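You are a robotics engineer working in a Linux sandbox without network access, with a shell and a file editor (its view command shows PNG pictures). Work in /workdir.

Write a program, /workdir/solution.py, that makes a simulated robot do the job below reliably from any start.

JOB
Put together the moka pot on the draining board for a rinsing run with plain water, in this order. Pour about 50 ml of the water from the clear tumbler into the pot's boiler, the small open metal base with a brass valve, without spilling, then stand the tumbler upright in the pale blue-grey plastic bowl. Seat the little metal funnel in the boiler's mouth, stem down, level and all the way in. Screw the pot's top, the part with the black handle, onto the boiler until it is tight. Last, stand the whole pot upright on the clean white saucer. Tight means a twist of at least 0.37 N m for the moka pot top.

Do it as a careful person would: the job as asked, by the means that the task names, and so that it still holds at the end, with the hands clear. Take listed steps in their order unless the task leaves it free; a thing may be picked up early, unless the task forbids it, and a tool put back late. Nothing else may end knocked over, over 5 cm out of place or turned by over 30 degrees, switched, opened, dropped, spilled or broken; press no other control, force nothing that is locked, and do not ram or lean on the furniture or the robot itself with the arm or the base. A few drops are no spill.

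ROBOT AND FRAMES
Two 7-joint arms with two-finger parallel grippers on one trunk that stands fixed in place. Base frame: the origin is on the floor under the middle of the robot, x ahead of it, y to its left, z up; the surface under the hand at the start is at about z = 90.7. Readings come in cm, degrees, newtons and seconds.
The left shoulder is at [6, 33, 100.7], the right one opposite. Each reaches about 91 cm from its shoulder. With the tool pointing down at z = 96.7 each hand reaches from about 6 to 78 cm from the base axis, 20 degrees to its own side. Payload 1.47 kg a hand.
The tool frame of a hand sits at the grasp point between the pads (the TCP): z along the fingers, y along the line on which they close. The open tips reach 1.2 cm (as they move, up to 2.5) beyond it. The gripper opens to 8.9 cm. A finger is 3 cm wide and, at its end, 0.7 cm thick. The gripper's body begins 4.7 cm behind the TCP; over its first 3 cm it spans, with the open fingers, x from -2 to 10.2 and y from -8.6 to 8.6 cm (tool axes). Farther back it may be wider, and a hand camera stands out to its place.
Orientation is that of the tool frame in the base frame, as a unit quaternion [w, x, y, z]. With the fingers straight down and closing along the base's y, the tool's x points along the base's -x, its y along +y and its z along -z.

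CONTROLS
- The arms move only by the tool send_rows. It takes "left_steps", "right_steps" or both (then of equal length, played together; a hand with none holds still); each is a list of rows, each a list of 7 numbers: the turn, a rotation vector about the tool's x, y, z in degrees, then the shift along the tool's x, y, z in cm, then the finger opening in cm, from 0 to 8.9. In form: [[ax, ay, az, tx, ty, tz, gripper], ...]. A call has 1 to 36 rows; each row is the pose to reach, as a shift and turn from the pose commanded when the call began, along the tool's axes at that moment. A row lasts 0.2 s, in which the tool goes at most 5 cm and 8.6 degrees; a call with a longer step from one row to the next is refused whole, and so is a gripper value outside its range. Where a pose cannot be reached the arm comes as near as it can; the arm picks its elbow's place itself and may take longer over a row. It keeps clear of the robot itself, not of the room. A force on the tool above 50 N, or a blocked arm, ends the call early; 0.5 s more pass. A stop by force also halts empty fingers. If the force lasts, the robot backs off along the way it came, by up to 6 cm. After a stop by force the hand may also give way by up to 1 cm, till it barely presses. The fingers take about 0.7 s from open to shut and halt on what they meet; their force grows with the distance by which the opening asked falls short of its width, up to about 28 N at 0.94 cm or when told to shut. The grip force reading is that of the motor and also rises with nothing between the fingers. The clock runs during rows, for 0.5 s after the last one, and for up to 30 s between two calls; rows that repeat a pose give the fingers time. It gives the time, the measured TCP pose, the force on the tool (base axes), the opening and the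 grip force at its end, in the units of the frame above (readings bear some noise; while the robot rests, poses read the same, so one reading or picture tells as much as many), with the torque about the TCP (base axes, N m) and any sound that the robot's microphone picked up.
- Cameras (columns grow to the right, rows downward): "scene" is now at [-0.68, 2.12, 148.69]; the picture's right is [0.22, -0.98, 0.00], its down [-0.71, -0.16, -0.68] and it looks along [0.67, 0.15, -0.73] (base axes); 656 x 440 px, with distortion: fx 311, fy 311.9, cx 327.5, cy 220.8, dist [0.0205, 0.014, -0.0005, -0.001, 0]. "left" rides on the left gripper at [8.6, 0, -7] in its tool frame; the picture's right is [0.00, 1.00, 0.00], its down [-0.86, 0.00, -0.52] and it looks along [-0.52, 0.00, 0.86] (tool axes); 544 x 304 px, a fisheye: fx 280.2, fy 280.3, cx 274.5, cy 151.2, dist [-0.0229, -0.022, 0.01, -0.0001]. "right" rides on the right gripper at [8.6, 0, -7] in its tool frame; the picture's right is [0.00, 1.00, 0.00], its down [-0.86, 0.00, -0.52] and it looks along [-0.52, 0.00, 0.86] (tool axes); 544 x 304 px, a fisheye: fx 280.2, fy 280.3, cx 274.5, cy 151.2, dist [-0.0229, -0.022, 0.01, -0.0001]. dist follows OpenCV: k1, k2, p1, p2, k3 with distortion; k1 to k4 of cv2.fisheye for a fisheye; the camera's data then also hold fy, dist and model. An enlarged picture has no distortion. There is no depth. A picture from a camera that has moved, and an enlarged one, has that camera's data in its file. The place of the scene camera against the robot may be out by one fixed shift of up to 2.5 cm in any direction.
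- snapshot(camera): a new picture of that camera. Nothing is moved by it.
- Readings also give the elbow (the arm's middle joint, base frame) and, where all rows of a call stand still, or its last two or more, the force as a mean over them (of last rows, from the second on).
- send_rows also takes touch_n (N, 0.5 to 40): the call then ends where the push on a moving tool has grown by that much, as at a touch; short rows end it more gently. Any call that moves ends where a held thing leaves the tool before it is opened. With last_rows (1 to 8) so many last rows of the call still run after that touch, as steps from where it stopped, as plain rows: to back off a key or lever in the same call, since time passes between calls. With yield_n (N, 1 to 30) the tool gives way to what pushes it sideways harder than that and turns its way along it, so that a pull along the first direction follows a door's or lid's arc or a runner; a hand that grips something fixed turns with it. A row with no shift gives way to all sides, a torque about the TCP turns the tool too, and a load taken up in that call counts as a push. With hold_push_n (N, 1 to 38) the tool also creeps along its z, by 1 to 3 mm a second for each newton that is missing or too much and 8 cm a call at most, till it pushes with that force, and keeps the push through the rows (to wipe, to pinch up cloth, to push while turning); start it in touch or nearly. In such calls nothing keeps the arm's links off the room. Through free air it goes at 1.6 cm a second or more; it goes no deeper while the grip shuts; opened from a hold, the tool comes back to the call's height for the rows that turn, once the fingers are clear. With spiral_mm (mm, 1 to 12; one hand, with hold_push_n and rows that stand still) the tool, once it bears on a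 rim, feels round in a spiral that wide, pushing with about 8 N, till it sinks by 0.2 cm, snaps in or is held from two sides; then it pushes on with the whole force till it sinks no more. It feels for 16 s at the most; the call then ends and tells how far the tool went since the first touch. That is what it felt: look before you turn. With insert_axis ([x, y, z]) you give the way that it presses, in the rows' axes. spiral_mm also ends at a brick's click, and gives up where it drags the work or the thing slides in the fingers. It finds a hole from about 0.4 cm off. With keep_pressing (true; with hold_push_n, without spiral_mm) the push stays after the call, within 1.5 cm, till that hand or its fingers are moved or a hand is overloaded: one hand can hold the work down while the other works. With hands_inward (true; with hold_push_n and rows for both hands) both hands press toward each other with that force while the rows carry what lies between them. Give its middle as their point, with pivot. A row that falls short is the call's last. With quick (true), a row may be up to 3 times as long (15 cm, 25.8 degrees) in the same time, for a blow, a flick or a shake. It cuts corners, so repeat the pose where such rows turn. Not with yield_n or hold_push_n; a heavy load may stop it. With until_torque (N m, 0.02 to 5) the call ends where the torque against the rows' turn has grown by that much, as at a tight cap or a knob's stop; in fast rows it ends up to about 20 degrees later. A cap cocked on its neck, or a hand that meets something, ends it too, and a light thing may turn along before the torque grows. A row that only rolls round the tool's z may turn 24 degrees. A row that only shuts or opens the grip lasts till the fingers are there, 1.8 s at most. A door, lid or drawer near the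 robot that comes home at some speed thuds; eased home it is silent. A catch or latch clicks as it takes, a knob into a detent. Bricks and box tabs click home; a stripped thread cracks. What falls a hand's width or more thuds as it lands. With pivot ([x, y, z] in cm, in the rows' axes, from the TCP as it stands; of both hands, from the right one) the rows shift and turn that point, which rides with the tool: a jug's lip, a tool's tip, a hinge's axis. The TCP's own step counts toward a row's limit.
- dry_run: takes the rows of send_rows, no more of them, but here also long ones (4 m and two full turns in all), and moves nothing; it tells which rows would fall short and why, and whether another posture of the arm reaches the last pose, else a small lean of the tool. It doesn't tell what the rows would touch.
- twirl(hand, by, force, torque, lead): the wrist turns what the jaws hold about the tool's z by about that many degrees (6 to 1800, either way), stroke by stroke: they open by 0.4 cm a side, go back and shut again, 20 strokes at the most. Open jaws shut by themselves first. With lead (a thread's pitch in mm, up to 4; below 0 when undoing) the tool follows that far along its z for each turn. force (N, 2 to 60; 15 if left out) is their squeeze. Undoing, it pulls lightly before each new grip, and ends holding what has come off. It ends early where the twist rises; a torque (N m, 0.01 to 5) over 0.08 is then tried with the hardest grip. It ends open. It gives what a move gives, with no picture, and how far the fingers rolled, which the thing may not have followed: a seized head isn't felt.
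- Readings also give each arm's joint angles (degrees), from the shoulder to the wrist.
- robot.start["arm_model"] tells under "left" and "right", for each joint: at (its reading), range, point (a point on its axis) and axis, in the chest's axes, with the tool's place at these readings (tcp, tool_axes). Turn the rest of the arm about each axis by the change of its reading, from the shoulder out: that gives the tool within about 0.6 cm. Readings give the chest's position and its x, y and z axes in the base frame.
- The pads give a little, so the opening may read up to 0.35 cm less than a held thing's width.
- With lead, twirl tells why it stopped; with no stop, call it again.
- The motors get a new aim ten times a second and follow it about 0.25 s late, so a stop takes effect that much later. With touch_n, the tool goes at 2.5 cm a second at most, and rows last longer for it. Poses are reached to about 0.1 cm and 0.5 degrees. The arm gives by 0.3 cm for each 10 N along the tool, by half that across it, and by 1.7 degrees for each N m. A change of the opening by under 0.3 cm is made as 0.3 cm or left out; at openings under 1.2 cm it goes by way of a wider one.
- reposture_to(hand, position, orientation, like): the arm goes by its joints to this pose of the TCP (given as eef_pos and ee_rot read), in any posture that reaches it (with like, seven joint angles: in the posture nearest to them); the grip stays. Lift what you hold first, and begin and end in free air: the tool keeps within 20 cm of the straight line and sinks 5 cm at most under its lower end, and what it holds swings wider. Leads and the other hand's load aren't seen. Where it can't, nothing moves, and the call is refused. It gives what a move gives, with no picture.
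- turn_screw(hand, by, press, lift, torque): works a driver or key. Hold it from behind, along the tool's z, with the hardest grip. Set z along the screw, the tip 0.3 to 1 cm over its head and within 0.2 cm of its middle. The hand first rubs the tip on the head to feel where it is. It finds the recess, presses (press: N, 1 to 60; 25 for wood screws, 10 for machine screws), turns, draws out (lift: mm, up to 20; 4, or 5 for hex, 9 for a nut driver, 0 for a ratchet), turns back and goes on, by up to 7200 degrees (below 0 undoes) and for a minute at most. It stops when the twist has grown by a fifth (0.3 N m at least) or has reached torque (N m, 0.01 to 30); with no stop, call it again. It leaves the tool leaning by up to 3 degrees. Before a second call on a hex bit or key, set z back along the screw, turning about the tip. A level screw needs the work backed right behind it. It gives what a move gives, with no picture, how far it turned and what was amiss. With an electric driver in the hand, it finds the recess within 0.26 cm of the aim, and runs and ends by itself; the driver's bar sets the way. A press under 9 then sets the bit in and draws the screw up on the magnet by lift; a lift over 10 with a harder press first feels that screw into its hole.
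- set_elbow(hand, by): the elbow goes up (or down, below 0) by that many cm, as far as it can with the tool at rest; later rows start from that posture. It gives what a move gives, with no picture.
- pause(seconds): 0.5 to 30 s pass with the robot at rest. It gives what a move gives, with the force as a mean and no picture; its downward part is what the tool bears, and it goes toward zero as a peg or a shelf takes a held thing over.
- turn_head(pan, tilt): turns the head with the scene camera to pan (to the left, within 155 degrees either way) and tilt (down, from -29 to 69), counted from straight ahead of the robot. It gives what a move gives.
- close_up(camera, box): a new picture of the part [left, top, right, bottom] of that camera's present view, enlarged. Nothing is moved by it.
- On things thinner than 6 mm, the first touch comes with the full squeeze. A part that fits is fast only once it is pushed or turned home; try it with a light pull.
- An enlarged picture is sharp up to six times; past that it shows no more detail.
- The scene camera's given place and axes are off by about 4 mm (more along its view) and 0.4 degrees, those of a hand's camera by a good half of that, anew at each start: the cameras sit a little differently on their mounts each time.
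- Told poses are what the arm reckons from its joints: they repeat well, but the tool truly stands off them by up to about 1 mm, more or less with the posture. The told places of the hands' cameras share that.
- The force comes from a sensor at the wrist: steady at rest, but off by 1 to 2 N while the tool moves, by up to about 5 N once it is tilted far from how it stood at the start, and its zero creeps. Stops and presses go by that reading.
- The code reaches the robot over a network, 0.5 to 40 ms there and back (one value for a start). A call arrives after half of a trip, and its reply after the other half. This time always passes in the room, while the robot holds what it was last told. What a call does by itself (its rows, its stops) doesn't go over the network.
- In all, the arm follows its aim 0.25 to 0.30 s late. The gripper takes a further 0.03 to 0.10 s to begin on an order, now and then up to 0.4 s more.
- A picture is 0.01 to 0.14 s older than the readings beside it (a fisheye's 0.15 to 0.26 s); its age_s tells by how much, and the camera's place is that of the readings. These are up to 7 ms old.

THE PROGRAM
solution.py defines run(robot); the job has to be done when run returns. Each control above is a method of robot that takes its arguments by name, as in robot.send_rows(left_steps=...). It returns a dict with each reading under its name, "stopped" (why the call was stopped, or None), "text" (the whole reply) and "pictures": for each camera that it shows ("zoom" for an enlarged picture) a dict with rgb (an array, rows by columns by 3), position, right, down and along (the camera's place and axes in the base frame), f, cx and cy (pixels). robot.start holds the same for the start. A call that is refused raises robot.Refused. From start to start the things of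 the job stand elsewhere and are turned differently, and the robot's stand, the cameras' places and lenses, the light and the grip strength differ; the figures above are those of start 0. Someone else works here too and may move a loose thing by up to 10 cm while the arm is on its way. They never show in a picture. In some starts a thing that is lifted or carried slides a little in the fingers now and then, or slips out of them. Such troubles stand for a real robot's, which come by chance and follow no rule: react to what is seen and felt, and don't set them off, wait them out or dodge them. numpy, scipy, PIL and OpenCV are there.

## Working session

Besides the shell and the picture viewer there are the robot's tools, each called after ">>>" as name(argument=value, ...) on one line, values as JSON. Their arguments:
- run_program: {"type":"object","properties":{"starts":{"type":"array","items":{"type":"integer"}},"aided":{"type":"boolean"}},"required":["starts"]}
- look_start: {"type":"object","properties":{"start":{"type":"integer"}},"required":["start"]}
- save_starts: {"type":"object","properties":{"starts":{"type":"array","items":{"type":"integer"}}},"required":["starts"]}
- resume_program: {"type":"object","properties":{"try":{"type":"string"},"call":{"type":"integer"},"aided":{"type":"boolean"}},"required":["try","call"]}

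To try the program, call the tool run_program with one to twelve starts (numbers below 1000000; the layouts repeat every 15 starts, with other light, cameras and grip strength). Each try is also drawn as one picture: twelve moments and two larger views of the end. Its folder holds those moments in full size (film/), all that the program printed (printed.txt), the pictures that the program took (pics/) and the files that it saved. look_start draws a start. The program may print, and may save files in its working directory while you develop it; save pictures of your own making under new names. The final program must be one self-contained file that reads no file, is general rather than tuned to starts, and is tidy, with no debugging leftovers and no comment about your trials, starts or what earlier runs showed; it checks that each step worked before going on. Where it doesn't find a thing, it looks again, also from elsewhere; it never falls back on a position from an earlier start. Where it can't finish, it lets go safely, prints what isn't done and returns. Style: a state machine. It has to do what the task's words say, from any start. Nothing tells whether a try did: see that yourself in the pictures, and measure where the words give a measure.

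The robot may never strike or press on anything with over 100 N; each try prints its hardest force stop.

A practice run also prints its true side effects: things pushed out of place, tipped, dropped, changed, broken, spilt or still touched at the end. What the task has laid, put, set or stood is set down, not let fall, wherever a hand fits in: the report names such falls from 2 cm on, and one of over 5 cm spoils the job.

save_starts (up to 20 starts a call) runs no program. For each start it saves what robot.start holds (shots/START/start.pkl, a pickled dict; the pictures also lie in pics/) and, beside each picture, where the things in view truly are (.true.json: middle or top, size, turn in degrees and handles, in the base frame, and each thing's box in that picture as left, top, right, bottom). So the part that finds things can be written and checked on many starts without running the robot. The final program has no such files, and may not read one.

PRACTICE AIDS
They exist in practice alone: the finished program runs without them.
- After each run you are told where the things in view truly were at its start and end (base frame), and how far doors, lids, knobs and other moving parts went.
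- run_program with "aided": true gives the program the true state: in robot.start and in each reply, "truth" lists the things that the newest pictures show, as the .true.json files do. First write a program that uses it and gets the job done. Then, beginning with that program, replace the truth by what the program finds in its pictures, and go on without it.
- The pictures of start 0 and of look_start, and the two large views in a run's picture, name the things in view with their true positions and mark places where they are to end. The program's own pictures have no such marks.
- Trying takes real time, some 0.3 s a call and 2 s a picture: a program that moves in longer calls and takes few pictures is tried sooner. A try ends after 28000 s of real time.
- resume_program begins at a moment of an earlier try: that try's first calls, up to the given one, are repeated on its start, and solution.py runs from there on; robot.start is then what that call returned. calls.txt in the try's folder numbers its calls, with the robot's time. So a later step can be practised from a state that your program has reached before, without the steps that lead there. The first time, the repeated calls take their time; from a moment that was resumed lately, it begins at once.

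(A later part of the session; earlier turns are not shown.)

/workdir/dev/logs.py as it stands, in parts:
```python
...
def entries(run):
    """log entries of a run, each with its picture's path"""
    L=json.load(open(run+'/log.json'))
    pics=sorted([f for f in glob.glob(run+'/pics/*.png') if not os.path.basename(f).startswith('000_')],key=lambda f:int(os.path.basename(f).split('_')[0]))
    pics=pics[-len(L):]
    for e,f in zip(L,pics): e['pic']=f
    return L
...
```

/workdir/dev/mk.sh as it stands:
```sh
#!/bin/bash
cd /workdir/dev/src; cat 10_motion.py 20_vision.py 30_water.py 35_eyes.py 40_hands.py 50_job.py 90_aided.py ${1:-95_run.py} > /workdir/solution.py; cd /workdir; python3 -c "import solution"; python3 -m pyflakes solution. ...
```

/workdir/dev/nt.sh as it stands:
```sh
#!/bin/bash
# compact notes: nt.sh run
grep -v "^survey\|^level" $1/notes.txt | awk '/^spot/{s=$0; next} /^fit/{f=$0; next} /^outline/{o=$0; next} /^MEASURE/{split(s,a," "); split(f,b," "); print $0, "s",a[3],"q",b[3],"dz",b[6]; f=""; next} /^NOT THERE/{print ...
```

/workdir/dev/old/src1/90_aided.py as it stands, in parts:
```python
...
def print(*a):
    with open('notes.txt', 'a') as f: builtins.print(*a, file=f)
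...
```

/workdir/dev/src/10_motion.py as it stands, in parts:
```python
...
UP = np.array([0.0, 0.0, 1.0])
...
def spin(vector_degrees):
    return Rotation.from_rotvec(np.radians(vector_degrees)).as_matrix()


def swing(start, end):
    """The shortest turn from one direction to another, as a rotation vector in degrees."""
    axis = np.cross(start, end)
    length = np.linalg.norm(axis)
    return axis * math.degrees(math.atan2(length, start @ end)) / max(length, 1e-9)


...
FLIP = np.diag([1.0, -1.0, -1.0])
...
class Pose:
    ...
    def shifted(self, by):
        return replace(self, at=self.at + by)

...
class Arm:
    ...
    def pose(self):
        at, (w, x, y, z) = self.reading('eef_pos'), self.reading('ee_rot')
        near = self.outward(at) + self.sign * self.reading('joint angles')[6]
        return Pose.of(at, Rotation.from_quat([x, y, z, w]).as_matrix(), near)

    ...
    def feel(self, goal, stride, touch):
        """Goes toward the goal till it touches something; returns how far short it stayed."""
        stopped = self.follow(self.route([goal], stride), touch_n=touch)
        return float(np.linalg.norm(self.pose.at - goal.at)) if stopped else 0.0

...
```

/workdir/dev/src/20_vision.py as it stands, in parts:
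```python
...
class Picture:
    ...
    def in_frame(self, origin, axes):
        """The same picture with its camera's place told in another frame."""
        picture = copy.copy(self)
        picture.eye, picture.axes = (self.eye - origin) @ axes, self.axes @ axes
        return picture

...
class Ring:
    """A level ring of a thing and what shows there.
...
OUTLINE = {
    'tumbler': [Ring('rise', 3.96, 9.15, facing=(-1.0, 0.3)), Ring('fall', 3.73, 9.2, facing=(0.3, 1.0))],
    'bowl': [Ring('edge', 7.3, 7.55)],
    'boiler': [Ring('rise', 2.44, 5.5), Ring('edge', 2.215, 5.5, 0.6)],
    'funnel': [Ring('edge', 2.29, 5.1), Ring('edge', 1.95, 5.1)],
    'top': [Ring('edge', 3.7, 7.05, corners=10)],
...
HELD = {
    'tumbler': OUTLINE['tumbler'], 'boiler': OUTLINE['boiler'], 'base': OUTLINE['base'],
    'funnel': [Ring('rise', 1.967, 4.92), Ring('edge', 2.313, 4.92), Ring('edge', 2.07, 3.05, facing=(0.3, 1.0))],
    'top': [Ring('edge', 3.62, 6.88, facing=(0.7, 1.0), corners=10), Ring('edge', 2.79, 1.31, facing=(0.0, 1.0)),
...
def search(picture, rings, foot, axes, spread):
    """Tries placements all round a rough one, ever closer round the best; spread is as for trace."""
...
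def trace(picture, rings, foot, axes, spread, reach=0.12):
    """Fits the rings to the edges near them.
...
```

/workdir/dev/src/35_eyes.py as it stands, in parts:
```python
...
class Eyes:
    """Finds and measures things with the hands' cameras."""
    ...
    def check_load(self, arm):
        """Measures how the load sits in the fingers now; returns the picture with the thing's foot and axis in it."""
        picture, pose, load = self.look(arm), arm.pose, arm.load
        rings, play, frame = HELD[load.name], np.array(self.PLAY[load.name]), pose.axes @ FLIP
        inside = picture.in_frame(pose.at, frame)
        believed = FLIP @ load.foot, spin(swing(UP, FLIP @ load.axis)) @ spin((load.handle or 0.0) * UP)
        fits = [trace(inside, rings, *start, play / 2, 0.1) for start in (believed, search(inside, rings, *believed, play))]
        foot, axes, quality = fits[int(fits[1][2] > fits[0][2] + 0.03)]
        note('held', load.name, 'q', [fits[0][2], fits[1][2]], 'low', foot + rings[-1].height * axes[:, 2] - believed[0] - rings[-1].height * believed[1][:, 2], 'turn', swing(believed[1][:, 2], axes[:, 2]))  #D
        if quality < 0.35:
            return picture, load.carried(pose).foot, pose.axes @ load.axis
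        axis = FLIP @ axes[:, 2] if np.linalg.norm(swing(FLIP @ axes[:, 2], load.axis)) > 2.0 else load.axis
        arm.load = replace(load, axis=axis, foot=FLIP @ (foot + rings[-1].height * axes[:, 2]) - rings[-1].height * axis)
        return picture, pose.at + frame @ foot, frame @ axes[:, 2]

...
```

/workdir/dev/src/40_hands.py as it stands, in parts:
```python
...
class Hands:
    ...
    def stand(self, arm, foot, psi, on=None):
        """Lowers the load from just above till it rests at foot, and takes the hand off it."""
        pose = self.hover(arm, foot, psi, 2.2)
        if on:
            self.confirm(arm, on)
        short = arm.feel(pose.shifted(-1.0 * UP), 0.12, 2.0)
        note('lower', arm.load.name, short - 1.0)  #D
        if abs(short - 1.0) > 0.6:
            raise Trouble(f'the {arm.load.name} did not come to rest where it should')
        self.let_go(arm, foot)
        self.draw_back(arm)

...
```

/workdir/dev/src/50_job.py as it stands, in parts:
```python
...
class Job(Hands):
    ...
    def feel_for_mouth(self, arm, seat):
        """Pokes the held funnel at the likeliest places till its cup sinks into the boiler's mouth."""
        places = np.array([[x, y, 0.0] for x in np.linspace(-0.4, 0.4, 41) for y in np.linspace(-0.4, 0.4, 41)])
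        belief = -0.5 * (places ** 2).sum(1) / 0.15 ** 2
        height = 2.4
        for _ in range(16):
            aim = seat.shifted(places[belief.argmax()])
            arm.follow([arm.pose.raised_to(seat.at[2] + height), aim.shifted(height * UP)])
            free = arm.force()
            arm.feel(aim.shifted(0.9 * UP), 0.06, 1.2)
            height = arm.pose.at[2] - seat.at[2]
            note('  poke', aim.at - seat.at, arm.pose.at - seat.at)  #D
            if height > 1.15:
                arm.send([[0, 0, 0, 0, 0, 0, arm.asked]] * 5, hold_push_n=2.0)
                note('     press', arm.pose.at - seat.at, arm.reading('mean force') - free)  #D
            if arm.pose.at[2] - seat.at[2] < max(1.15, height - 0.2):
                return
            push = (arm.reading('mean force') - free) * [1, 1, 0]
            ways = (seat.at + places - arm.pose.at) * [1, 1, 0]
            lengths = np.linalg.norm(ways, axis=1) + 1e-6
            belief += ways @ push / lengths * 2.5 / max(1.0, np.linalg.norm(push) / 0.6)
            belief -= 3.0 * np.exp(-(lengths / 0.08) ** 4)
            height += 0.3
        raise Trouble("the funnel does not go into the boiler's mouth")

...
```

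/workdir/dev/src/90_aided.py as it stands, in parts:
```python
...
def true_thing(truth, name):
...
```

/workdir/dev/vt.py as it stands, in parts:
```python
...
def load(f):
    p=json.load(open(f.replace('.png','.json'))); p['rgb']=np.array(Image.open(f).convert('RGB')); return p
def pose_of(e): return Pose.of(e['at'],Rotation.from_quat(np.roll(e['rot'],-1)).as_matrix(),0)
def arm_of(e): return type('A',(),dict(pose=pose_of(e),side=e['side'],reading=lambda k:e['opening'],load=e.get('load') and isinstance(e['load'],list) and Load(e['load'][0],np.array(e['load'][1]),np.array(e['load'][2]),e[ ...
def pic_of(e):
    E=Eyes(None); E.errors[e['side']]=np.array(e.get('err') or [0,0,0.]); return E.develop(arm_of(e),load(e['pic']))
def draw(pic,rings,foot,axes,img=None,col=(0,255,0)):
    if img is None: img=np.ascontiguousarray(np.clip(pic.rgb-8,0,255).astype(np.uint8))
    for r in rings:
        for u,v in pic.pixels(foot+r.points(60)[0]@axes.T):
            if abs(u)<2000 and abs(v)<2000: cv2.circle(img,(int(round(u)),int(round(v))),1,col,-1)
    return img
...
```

```bash
cd /workdir; bash dev/nt.sh runs/025_start58 150 | sed -n 1,75p; cat dev/logs.py; ls runs/025_start58 runs/025_start58/film
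```

```text
== look_round 0.00
== calibrate 23.30
calibrated right [0.01 -0.04 -0.08]
calibrated left [0.12 0.15 -0.51]
== clear_way 63.00
MEASURE boiler left [0.05 0.03 0.05]  s 0.86 q 0.88 dz -0.13]
== take_tumbler 68.10
MEASURE tumbler left [0.09 0.09 0.00]  s 0.98 q 0.74 dz -0.04]
HAND lifted tumbler [0.01 0.04 0.05] tilt 0 exp 0 w 7.69 t 90.60 call 66
== pour 90.60
held tumbler q [0.64 0.64] low [-0.05 0.03 -0.05] turn [0.10 -0.52 -0.19]
held tumbler q [0.52 0.59] low [0.15 0.02 -0.57] turn [0.37 4.48 -0.74]
HAND ready tumbler [0.08 0.03 -0.05] tilt 44 exp 48 w 7.60 t 110.70 call 79
HAND poured tumbler [0.09 0.08 -0.02] tilt 42 exp 48 w 7.60 t 119.70 call 83
held tumbler q [0.54 0.71] low [-0.15 -0.07 0.39] turn [0.41 -5.71 -1.09]
POUR -60 full 99.3 first 47.7 last 69.8 poured 32.2 lag 0.6 None
== pour 126.20
held tumbler q [0.68 0.69] low [0.00 0.01 -0.00] turn [0.02 -0.02 -0.04]
held tumbler q [0.55 0.54] low [0.06 0.00 -0.08] turn [-0.02 0.77 0.08]
HAND ready tumbler [-0.06 0.02 -0.06] tilt 55 exp 55 w 7.60 t 138.60 call 98
HAND poured tumbler [-0.06 0.08 -0.06] tilt 55 exp 55 w 7.60 t 147.60 call 102
held tumbler q [0.66 0.65] low [-0.05 -0.00 0.12] turn [0.06 -0.08 -0.12]
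POUR -60 full 99.3 first 54.5 last 68.4 poured 47.8 lag 1.2 None
== pour 154.90
held tumbler q [0.66 0.68] low [-0.00 0.01 -0.00] turn [0.01 -0.10 -0.03]
== stow_tumbler 157.70
held tumbler q [0.70 0.69] low [0.01 -0.01 -0.04] turn [0.01 -0.39 -0.05]
HAND hover tumbler [0.03 0.12 0.01] tilt 1 exp 0 w 7.60 t 174.20 call 122
lower tumbler -0.02
MEASURE bowl left [0.07 0.11 -0.13]  s 0.79 q 0.67 dz -0.06]
MEASURE tumbler left [0.13 0.05 0.00]  s 0.95 q 0.76 dz -0.03]
HAND lifted tumbler [-0.01 -0.03 0.02] tilt 0 exp 0 w 7.81 t 204.10 call 147
MEASURE bowl left [0.21 0.06 0.05]  s 0.77 q 0.68 dz -0.13]
held tumbler q [0.18 0.25] low [-0.25 0.12 -0.64] turn [0.06 1.39 -0.01]
HAND hover tumbler [-0.14 -0.07 0.42] tilt 1 exp 0 w 7.75 t 218.00 call 160
lower tumbler 0.65
TROUBLE the tumbler did not come to rest where it should
== recover 221.70
== stow_tumbler 223.80
MEASURE bowl left [0.23 0.05 0.05]  s 0.75 q 0.71 dz -0.15]
held tumbler q [0.16 0.19] low [-0.34 0.11 -0.86] turn [-3.15 2.29 0.84]
HAND hover tumbler [-0.14 -0.05 0.48] tilt 1 exp 0 w 7.75 t 232.20 call 176
lower tumbler 0.61
TROUBLE the tumbler did not come to rest where it should
== recover 236.00
held tumbler q [0.16 0.35] low [-0.21 0.14 -0.57] turn [-0.22 -0.53 0.05]
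HAND hover tumbler [-0.02 0.11 -0.09] tilt 1 exp 0 w 7.75 t 248.10 call 191
lower tumbler -0.06
== look_round 260.00
== stow_tumbler 278.00
MEASURE bowl left [0.06 0.10 -0.13]  s 0.79 q 0.66 dz -0.07]
MEASURE tumbler left [0.12 0.01 0.00]  s 0.95 q 0.75 dz -0.01]
HAND lifted tumbler [-0.11 -0.06 -0.04] tilt 0 exp 0 w 7.72 t 306.30 call 241
MEASURE bowl left [0.25 0.04 -0.13]  s 0.78 q 0.69 dz -0.13]
held tumbler q [0.22 0.38] low [-0.24 0.13 -0.60] turn [-0.38 -0.54 0.10]
HAND hover tumbler [0.04 0.04 -0.10] tilt 1 exp 0 w 7.75 t 318.60 call 254
lower tumbler 0.04
MEASURE tumbler left [0.10 0.01 -0.10]  s 0.63 q 0.72 dz 0.07]
MEASURE bowl left [0.12 0.07 -0.13]  s 0.68 q 0.70 dz -0.09]
== take_funnel 330.60
MEASURE funnel right [0.11 0.07 0.07]  s 0.98 q 0.95 dz 0.01]
HAND lifted funnel [-0.06 0.00 0.04] tilt 1 exp 0 w 4.53 t 350.90 call 284
== seat_funnel 350.90
MEASURE boiler right [0.09 0.07 0.05]  s 0.83 q 0.90 dz -0.08]
held funnel q [0.55 0.38] low [0.02 -0.11 0.16] turn [-2.57 -0.21 0.01]
HAND hover funnel [-0.07 0.00 0.10] tilt 1 exp 0 w 4.50 t 361.30 call 294
  poke [0.00 0.00 0.00] [0.03 -0.02 1.03]
funnel down [0.03 -0.01 1.02]
== press_funnel 373.30
MEASURE base right [0.10 0.16 0.05]  s 0.70 q 0.92 dz 0.10]
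flange -0.01
== take_top 389.60
MEASURE top right [0.09 -0.06 0.03] -0.14  s 0.85 q 0.96 dz -0.00]
HAND lifted top [0.05 0.07 0.04] tilt 0 exp 0 w 6.97 t 404.20 call 325
== set_top 404.20
import json,glob,os,re
def entries(run):
    """log entries of a run, each with its picture's path"""
    L=json.load(open(run+'/log.json'))
    pics=sorted([f for f in glob.glob(run+'/pics/*.png') if not os.path.basename(f).startswith('000_')],key=lambda f:int(os.path.basename(f).split('_')[0]))
    pics=pics[-len(L):]
    for e,f in zip(L,pics): e['pic']=f
    return L
if __name__=='__main__':
    import sys
    for e in entries(sys.argv[1]):
        print(os.path.basename(e['pic']),e['tag'],e['side'],e['load'],e['at'],e['time'],[(t['name'][9:12],t['centre'],t['tilt']) for t in e['truth'] if t['name'] in('moka pot funnel','moka pot boiler')] if len(sys.argv)>2 else '')
runs/025_start58:
calls.jsonl
calls.txt
film
film.png
log.json
notes.txt
pics
printed.txt
solution.py

runs/025_start58/film:
00_0s.png
01_23s.png
02_54s.png
03_78s.png
04_103s.png
05_136s.png
06_189s.png
07_236s.png
08_286s.png
09_355s.png
10_467s.png
11_561s.png
```

```bash
cd /workdir; cat > /tmp/h6.py <<'E'
exec(open('/workdir/dev/vt.py').read())
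ims=[]
for run in ('025_start58','025_start49'):
    for e in entries('/workdir/runs/'+run):
        if e['tag']=='held' and e['load'][0]=='tumbler' and abs(pose_of(e).pitch-15)<6:
            pic=pic_of(e); pose=pose_of(e); L=arm_of(e).load
            t=true_thing(e['truth'],'tumbler')
            img=np.array(Image.open(e['pic']).convert('RGB'))
            if t: draw(pic,[Ring('rise',3.96,9.15),Ring('rise',3.73,9.2)],t.foot,np.eye(3),img)
            ims.append(img); print(run,e['pic'],t and t.foot)
ims=[ims[0],ims[-1]]
Image.fromarray(np.vstack([cv2.resize(i,None,fx=1.8,fy=1.8) for i in ims])).save('/tmp/a.png')
E
python3 /tmp/h6.py
```

```text
025_start58 /workdir/runs/025_start58/pics/094_left.png [35.4   0.5  95.78]
025_start58 /workdir/runs/025_start58/pics/186_left.png [62.1  26.3  92.38]
025_start58 /workdir/runs/025_start58/pics/202_left.png [62.  26.3 92.4]
025_start58 /workdir/runs/025_start58/pics/218_left.png [46.4 25.5 92.1]
025_start58 /workdir/runs/025_start58/pics/283_left.png [62.1 26.4 92.4]
025_start49 /workdir/runs/025_start49/pics/090_left.png [37.6  13.5  95.88]
025_start49 /workdir/runs/025_start49/pics/159_left.png [55.9  10.   93.08]
```

View /tmp/a.png

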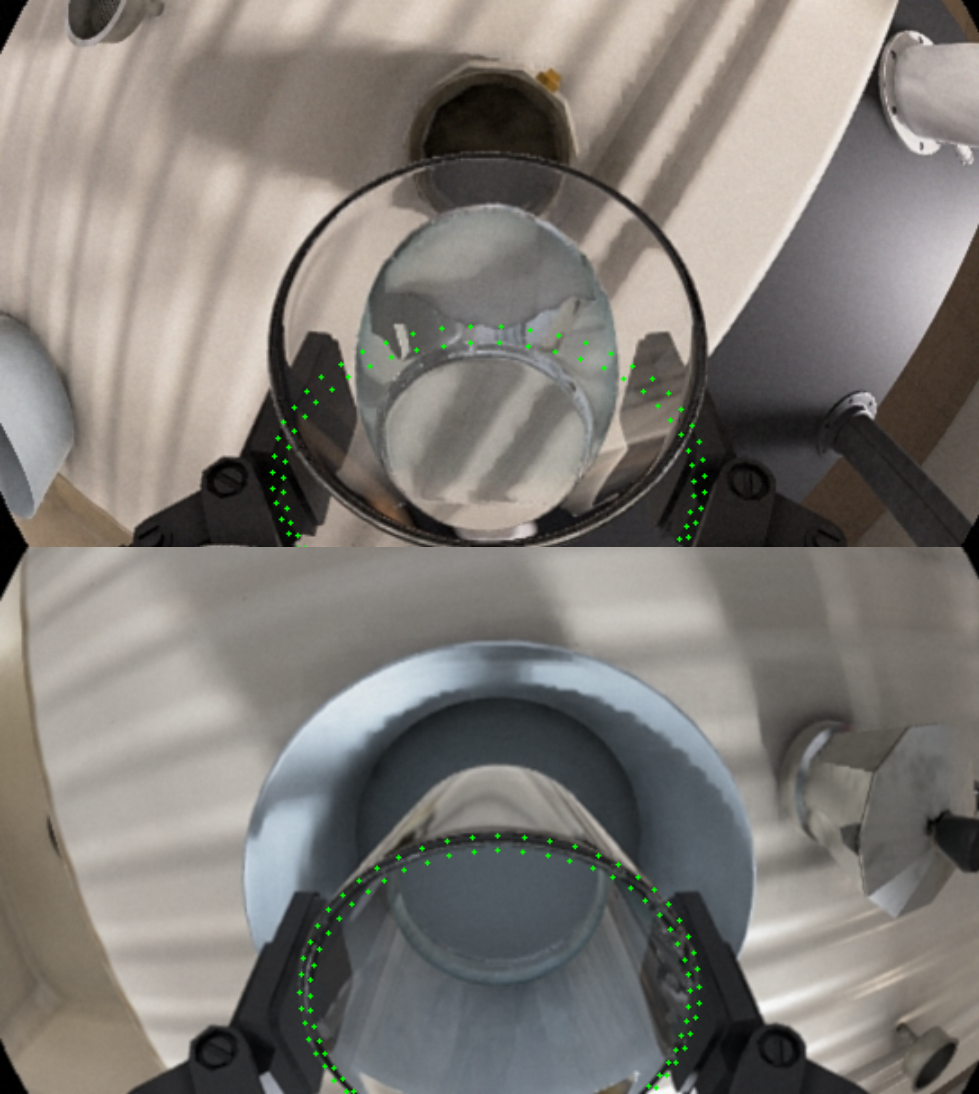

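```bash
cd /workdir; cat > /tmp/h7.py <<'E'
exec(open('/workdir/dev/vt.py').read())
sets={'old':OUTLINE['tumbler'],
 'a':[Ring('rise', 3.96, 9.15), Ring('fall', 3.73, 9.2, facing=(0.3, 1.0))],
 'b':[Ring('rise', 3.96, 9.15, facing=(-1,0.3)), Ring('rise', 3.96, 9.05, facing=(0.5,1)), Ring('fall', 3.73, 9.2, facing=(0.3, 1.0))],
 'c':[Ring('rise', 3.96, 9.15, facing=(-1,0.3)), Ring('rise', 3.96, 9.2, facing=(0.5,1)), Ring('fall', 3.73, 9.2, facing=(0.3, 1.0))]}
for run in ('025_start58','025_start49'):
    for e in entries('/workdir/runs/'+run):
        if e['tag']=='held' and e['load'][0]=='tumbler' and e['kind']=='snapshot':
            pic=pic_of(e); pose=pose_of(e); L=arm_of(e).load
            T=[t for t in e['truth'] if t['name']=='tumbler']
            if not T: continue
            c=np.array(T[0]['centre']); frame=pose.axes@FLIP
            inside=pic.in_frame(pose.at,frame); play=np.array(Eyes.PLAY['tumbler'])
            believed=FLIP@L.foot, spin(swing(UP,FLIP@L.axis))
            out=[]
            for k,rings in sets.items():
                fits=[trace(inside,rings,*s,play/2,0.1) for s in (believed,search(inside,rings,*believed,play))]
                foot,axes,q=fits[int(fits[1][2]>fits[0][2]+0.03)]
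                out.append('%s q%.2f %s'%(k,q,pose.at+frame@(foot+4.6*axes[:,2])-c))
            print(run[-2:],'p%3.0f'%pose.pitch,' | '.join(out))
E
python3 /tmp/h7.py
```

```text
58 p 62 old q0.64 [ 0.09  0.04 -0.06] | a q0.50 [ 0.09  0.05 -0.06] | b q0.50 [ 0.09  0.05 -0.06] | c q0.52 [ 0.09  0.04 -0.06]
58 p 14 old q0.59 [ 0.07  0.04 -0.08] | a q0.49 [ 0.09  0.04 -0.07] | b q0.52 [ 0.09  0.03 -0.06] | c q0.52 [ 0.09  0.03 -0.07]
58 p 62 old q0.71 [ 0.1  -0.01 -0.06] | a q0.57 [ 0.09 -0.01 -0.06] | b q0.60 [ 0.09 -0.   -0.06] | c q0.60 [ 0.09 -0.01 -0.06]
58 p 62 old q0.68 [ 0.1  -0.01 -0.06] | a q0.57 [ 0.1  -0.01 -0.06] | b q0.60 [ 0.09 -0.   -0.06] | c q0.59 [ 0.1  -0.01 -0.06]
58 p  6 old q0.55 [ 0.06 -0.01 -0.08] | a q0.46 [ 0.05  0.   -0.08] | b q0.50 [ 0.06  0.   -0.08] | c q0.47 [ 0.05 -0.01 -0.06]
58 p 61 old q0.66 [0.05 0.05 0.05] | a q0.54 [0.05 0.05 0.06] | b q0.57 [0.05 0.06 0.06] | c q0.57 [0.05 0.04 0.05]
58 p 61 old q0.66 [0.05 0.04 0.05] | a q0.54 [0.05 0.05 0.06] | b q0.55 [0.05 0.06 0.06] | c q0.56 [0.05 0.04 0.05]
58 p 61 old q0.70 [ 0.15  0.03 -0.02] | a q0.57 [ 0.14  0.03 -0.02] | b q0.58 [ 0.14  0.04 -0.01] | c q0.60 [ 0.14  0.03 -0.02]
58 p 15 old q0.25 [-0.16  0.07 -0.23] | a q0.34 [-0.02  0.04 -0.15] | b q0.37 [-0.03  0.05 -0.16] | c q0.32 [-0.09  0.05 -0.19]
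58 p 15 old q0.19 [-0.23 -0.19 -0.39] | a q0.32 [ 0.06  0.04 -0.08] | b q0.34 [ 0.03  0.04 -0.1 ] | c q0.33 [ 0.01  0.05 -0.11]
58 p 15 old q0.35 [ 0.04  0.07 -0.08] | a q0.26 [-0.49  0.15 -0.37] | b q0.36 [ 0.04  0.07 -0.08] | c q0.26 [-0.46  0.15 -0.36]
58 p 16 old q0.38 [ 0.05  0.02 -0.13] | a q0.42 [ 0.02  0.03 -0.14] | b q0.44 [ 0.    0.03 -0.15] | c q0.38 [ 0.02  0.03 -0.14]
49 p 62 old q0.58 [ 0.03  0.05 -0.17] | a q0.45 [ 0.03  0.05 -0.17] | b q0.47 [ 0.03  0.06 -0.17] | c q0.46 [ 0.03  0.05 -0.17]
49 p 15 old q0.57 [-0.06  0.02 -0.08] | a q0.42 [-0.06  0.02 -0.08] | b q0.46 [-0.07  0.02 -0.09] | c q0.46 [-0.06  0.02 -0.09]
49 p 62 old q0.58 [-0.01  0.02 -0.07] | a q0.45 [-0.01  0.02 -0.07] | b q0.45 [-0.01  0.03 -0.07] | c q0.47 [-0.02  0.02 -0.07]
49 p 62 old q0.59 [-0.01  0.02 -0.07] | a q0.46 [-0.02  0.02 -0.07] | b q0.45 [-0.01  0.03 -0.07] | c q0.47 [-0.02  0.02 -0.07]
49 p 62 old q0.57 [-0.02 -0.05 -0.11] | a q0.43 [-0.02 -0.05 -0.11] | b q0.46 [-0.01 -0.04 -0.11] | c q0.46 [-0.01 -0.04 -0.11]
49 p 15 old q0.19 [ 0.09 -0.02 -0.06] | a q0.25 [-0.01 -0.   -0.1 ] | b q0.28 [-0.04 -0.   -0.11] | c q0.23 [-0.04  0.   -0.11]
```

```bash
cd /workdir/dev; python3 - <<'E'
import re
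def sub(f,a,b):
    s=open('src/'+f).read(); assert s.count(a)==1,(f,a,s.count(a)); open('src/'+f,'w').write(s.replace(a,b))
sub('20_vision.py',"""    'tumbler': OUTLINE['tumbler'], 'boiler': OUTLINE['boiler'], 'base': OUTLINE['base'],
""","""    'tumbler': [*OUTLINE['tumbler'], Ring('rise', 3.96, 9.05, facing=(0.5, 1.0))],
    'boiler': OUTLINE['boiler'], 'base': OUTLINE['base'],
""")
sub('35_eyes.py',"if quality < 0.35:","if quality < (0.25 if load.name == 'tumbler' else 0.35):")
sub('40_hands.py',"""        short = arm.feel(pose.shifted(-1.0 * UP), 0.12, 2.0)
""","""        short = arm.feel(pose.shifted(-1.0 * UP), 0.12, 2.0)
""")
sub('40_hands.py',"if abs(short - 1.0) > 0.6:","if not 0.3 < short < 1.9:")
sub('50_job.py',"if height > 1.15:","if height > 1.3:")
sub('50_job.py',"max(1.15, height - 0.2)","max(1.3, height - 0.2)")
E
bash mk.sh
```

```text
(no output)
```

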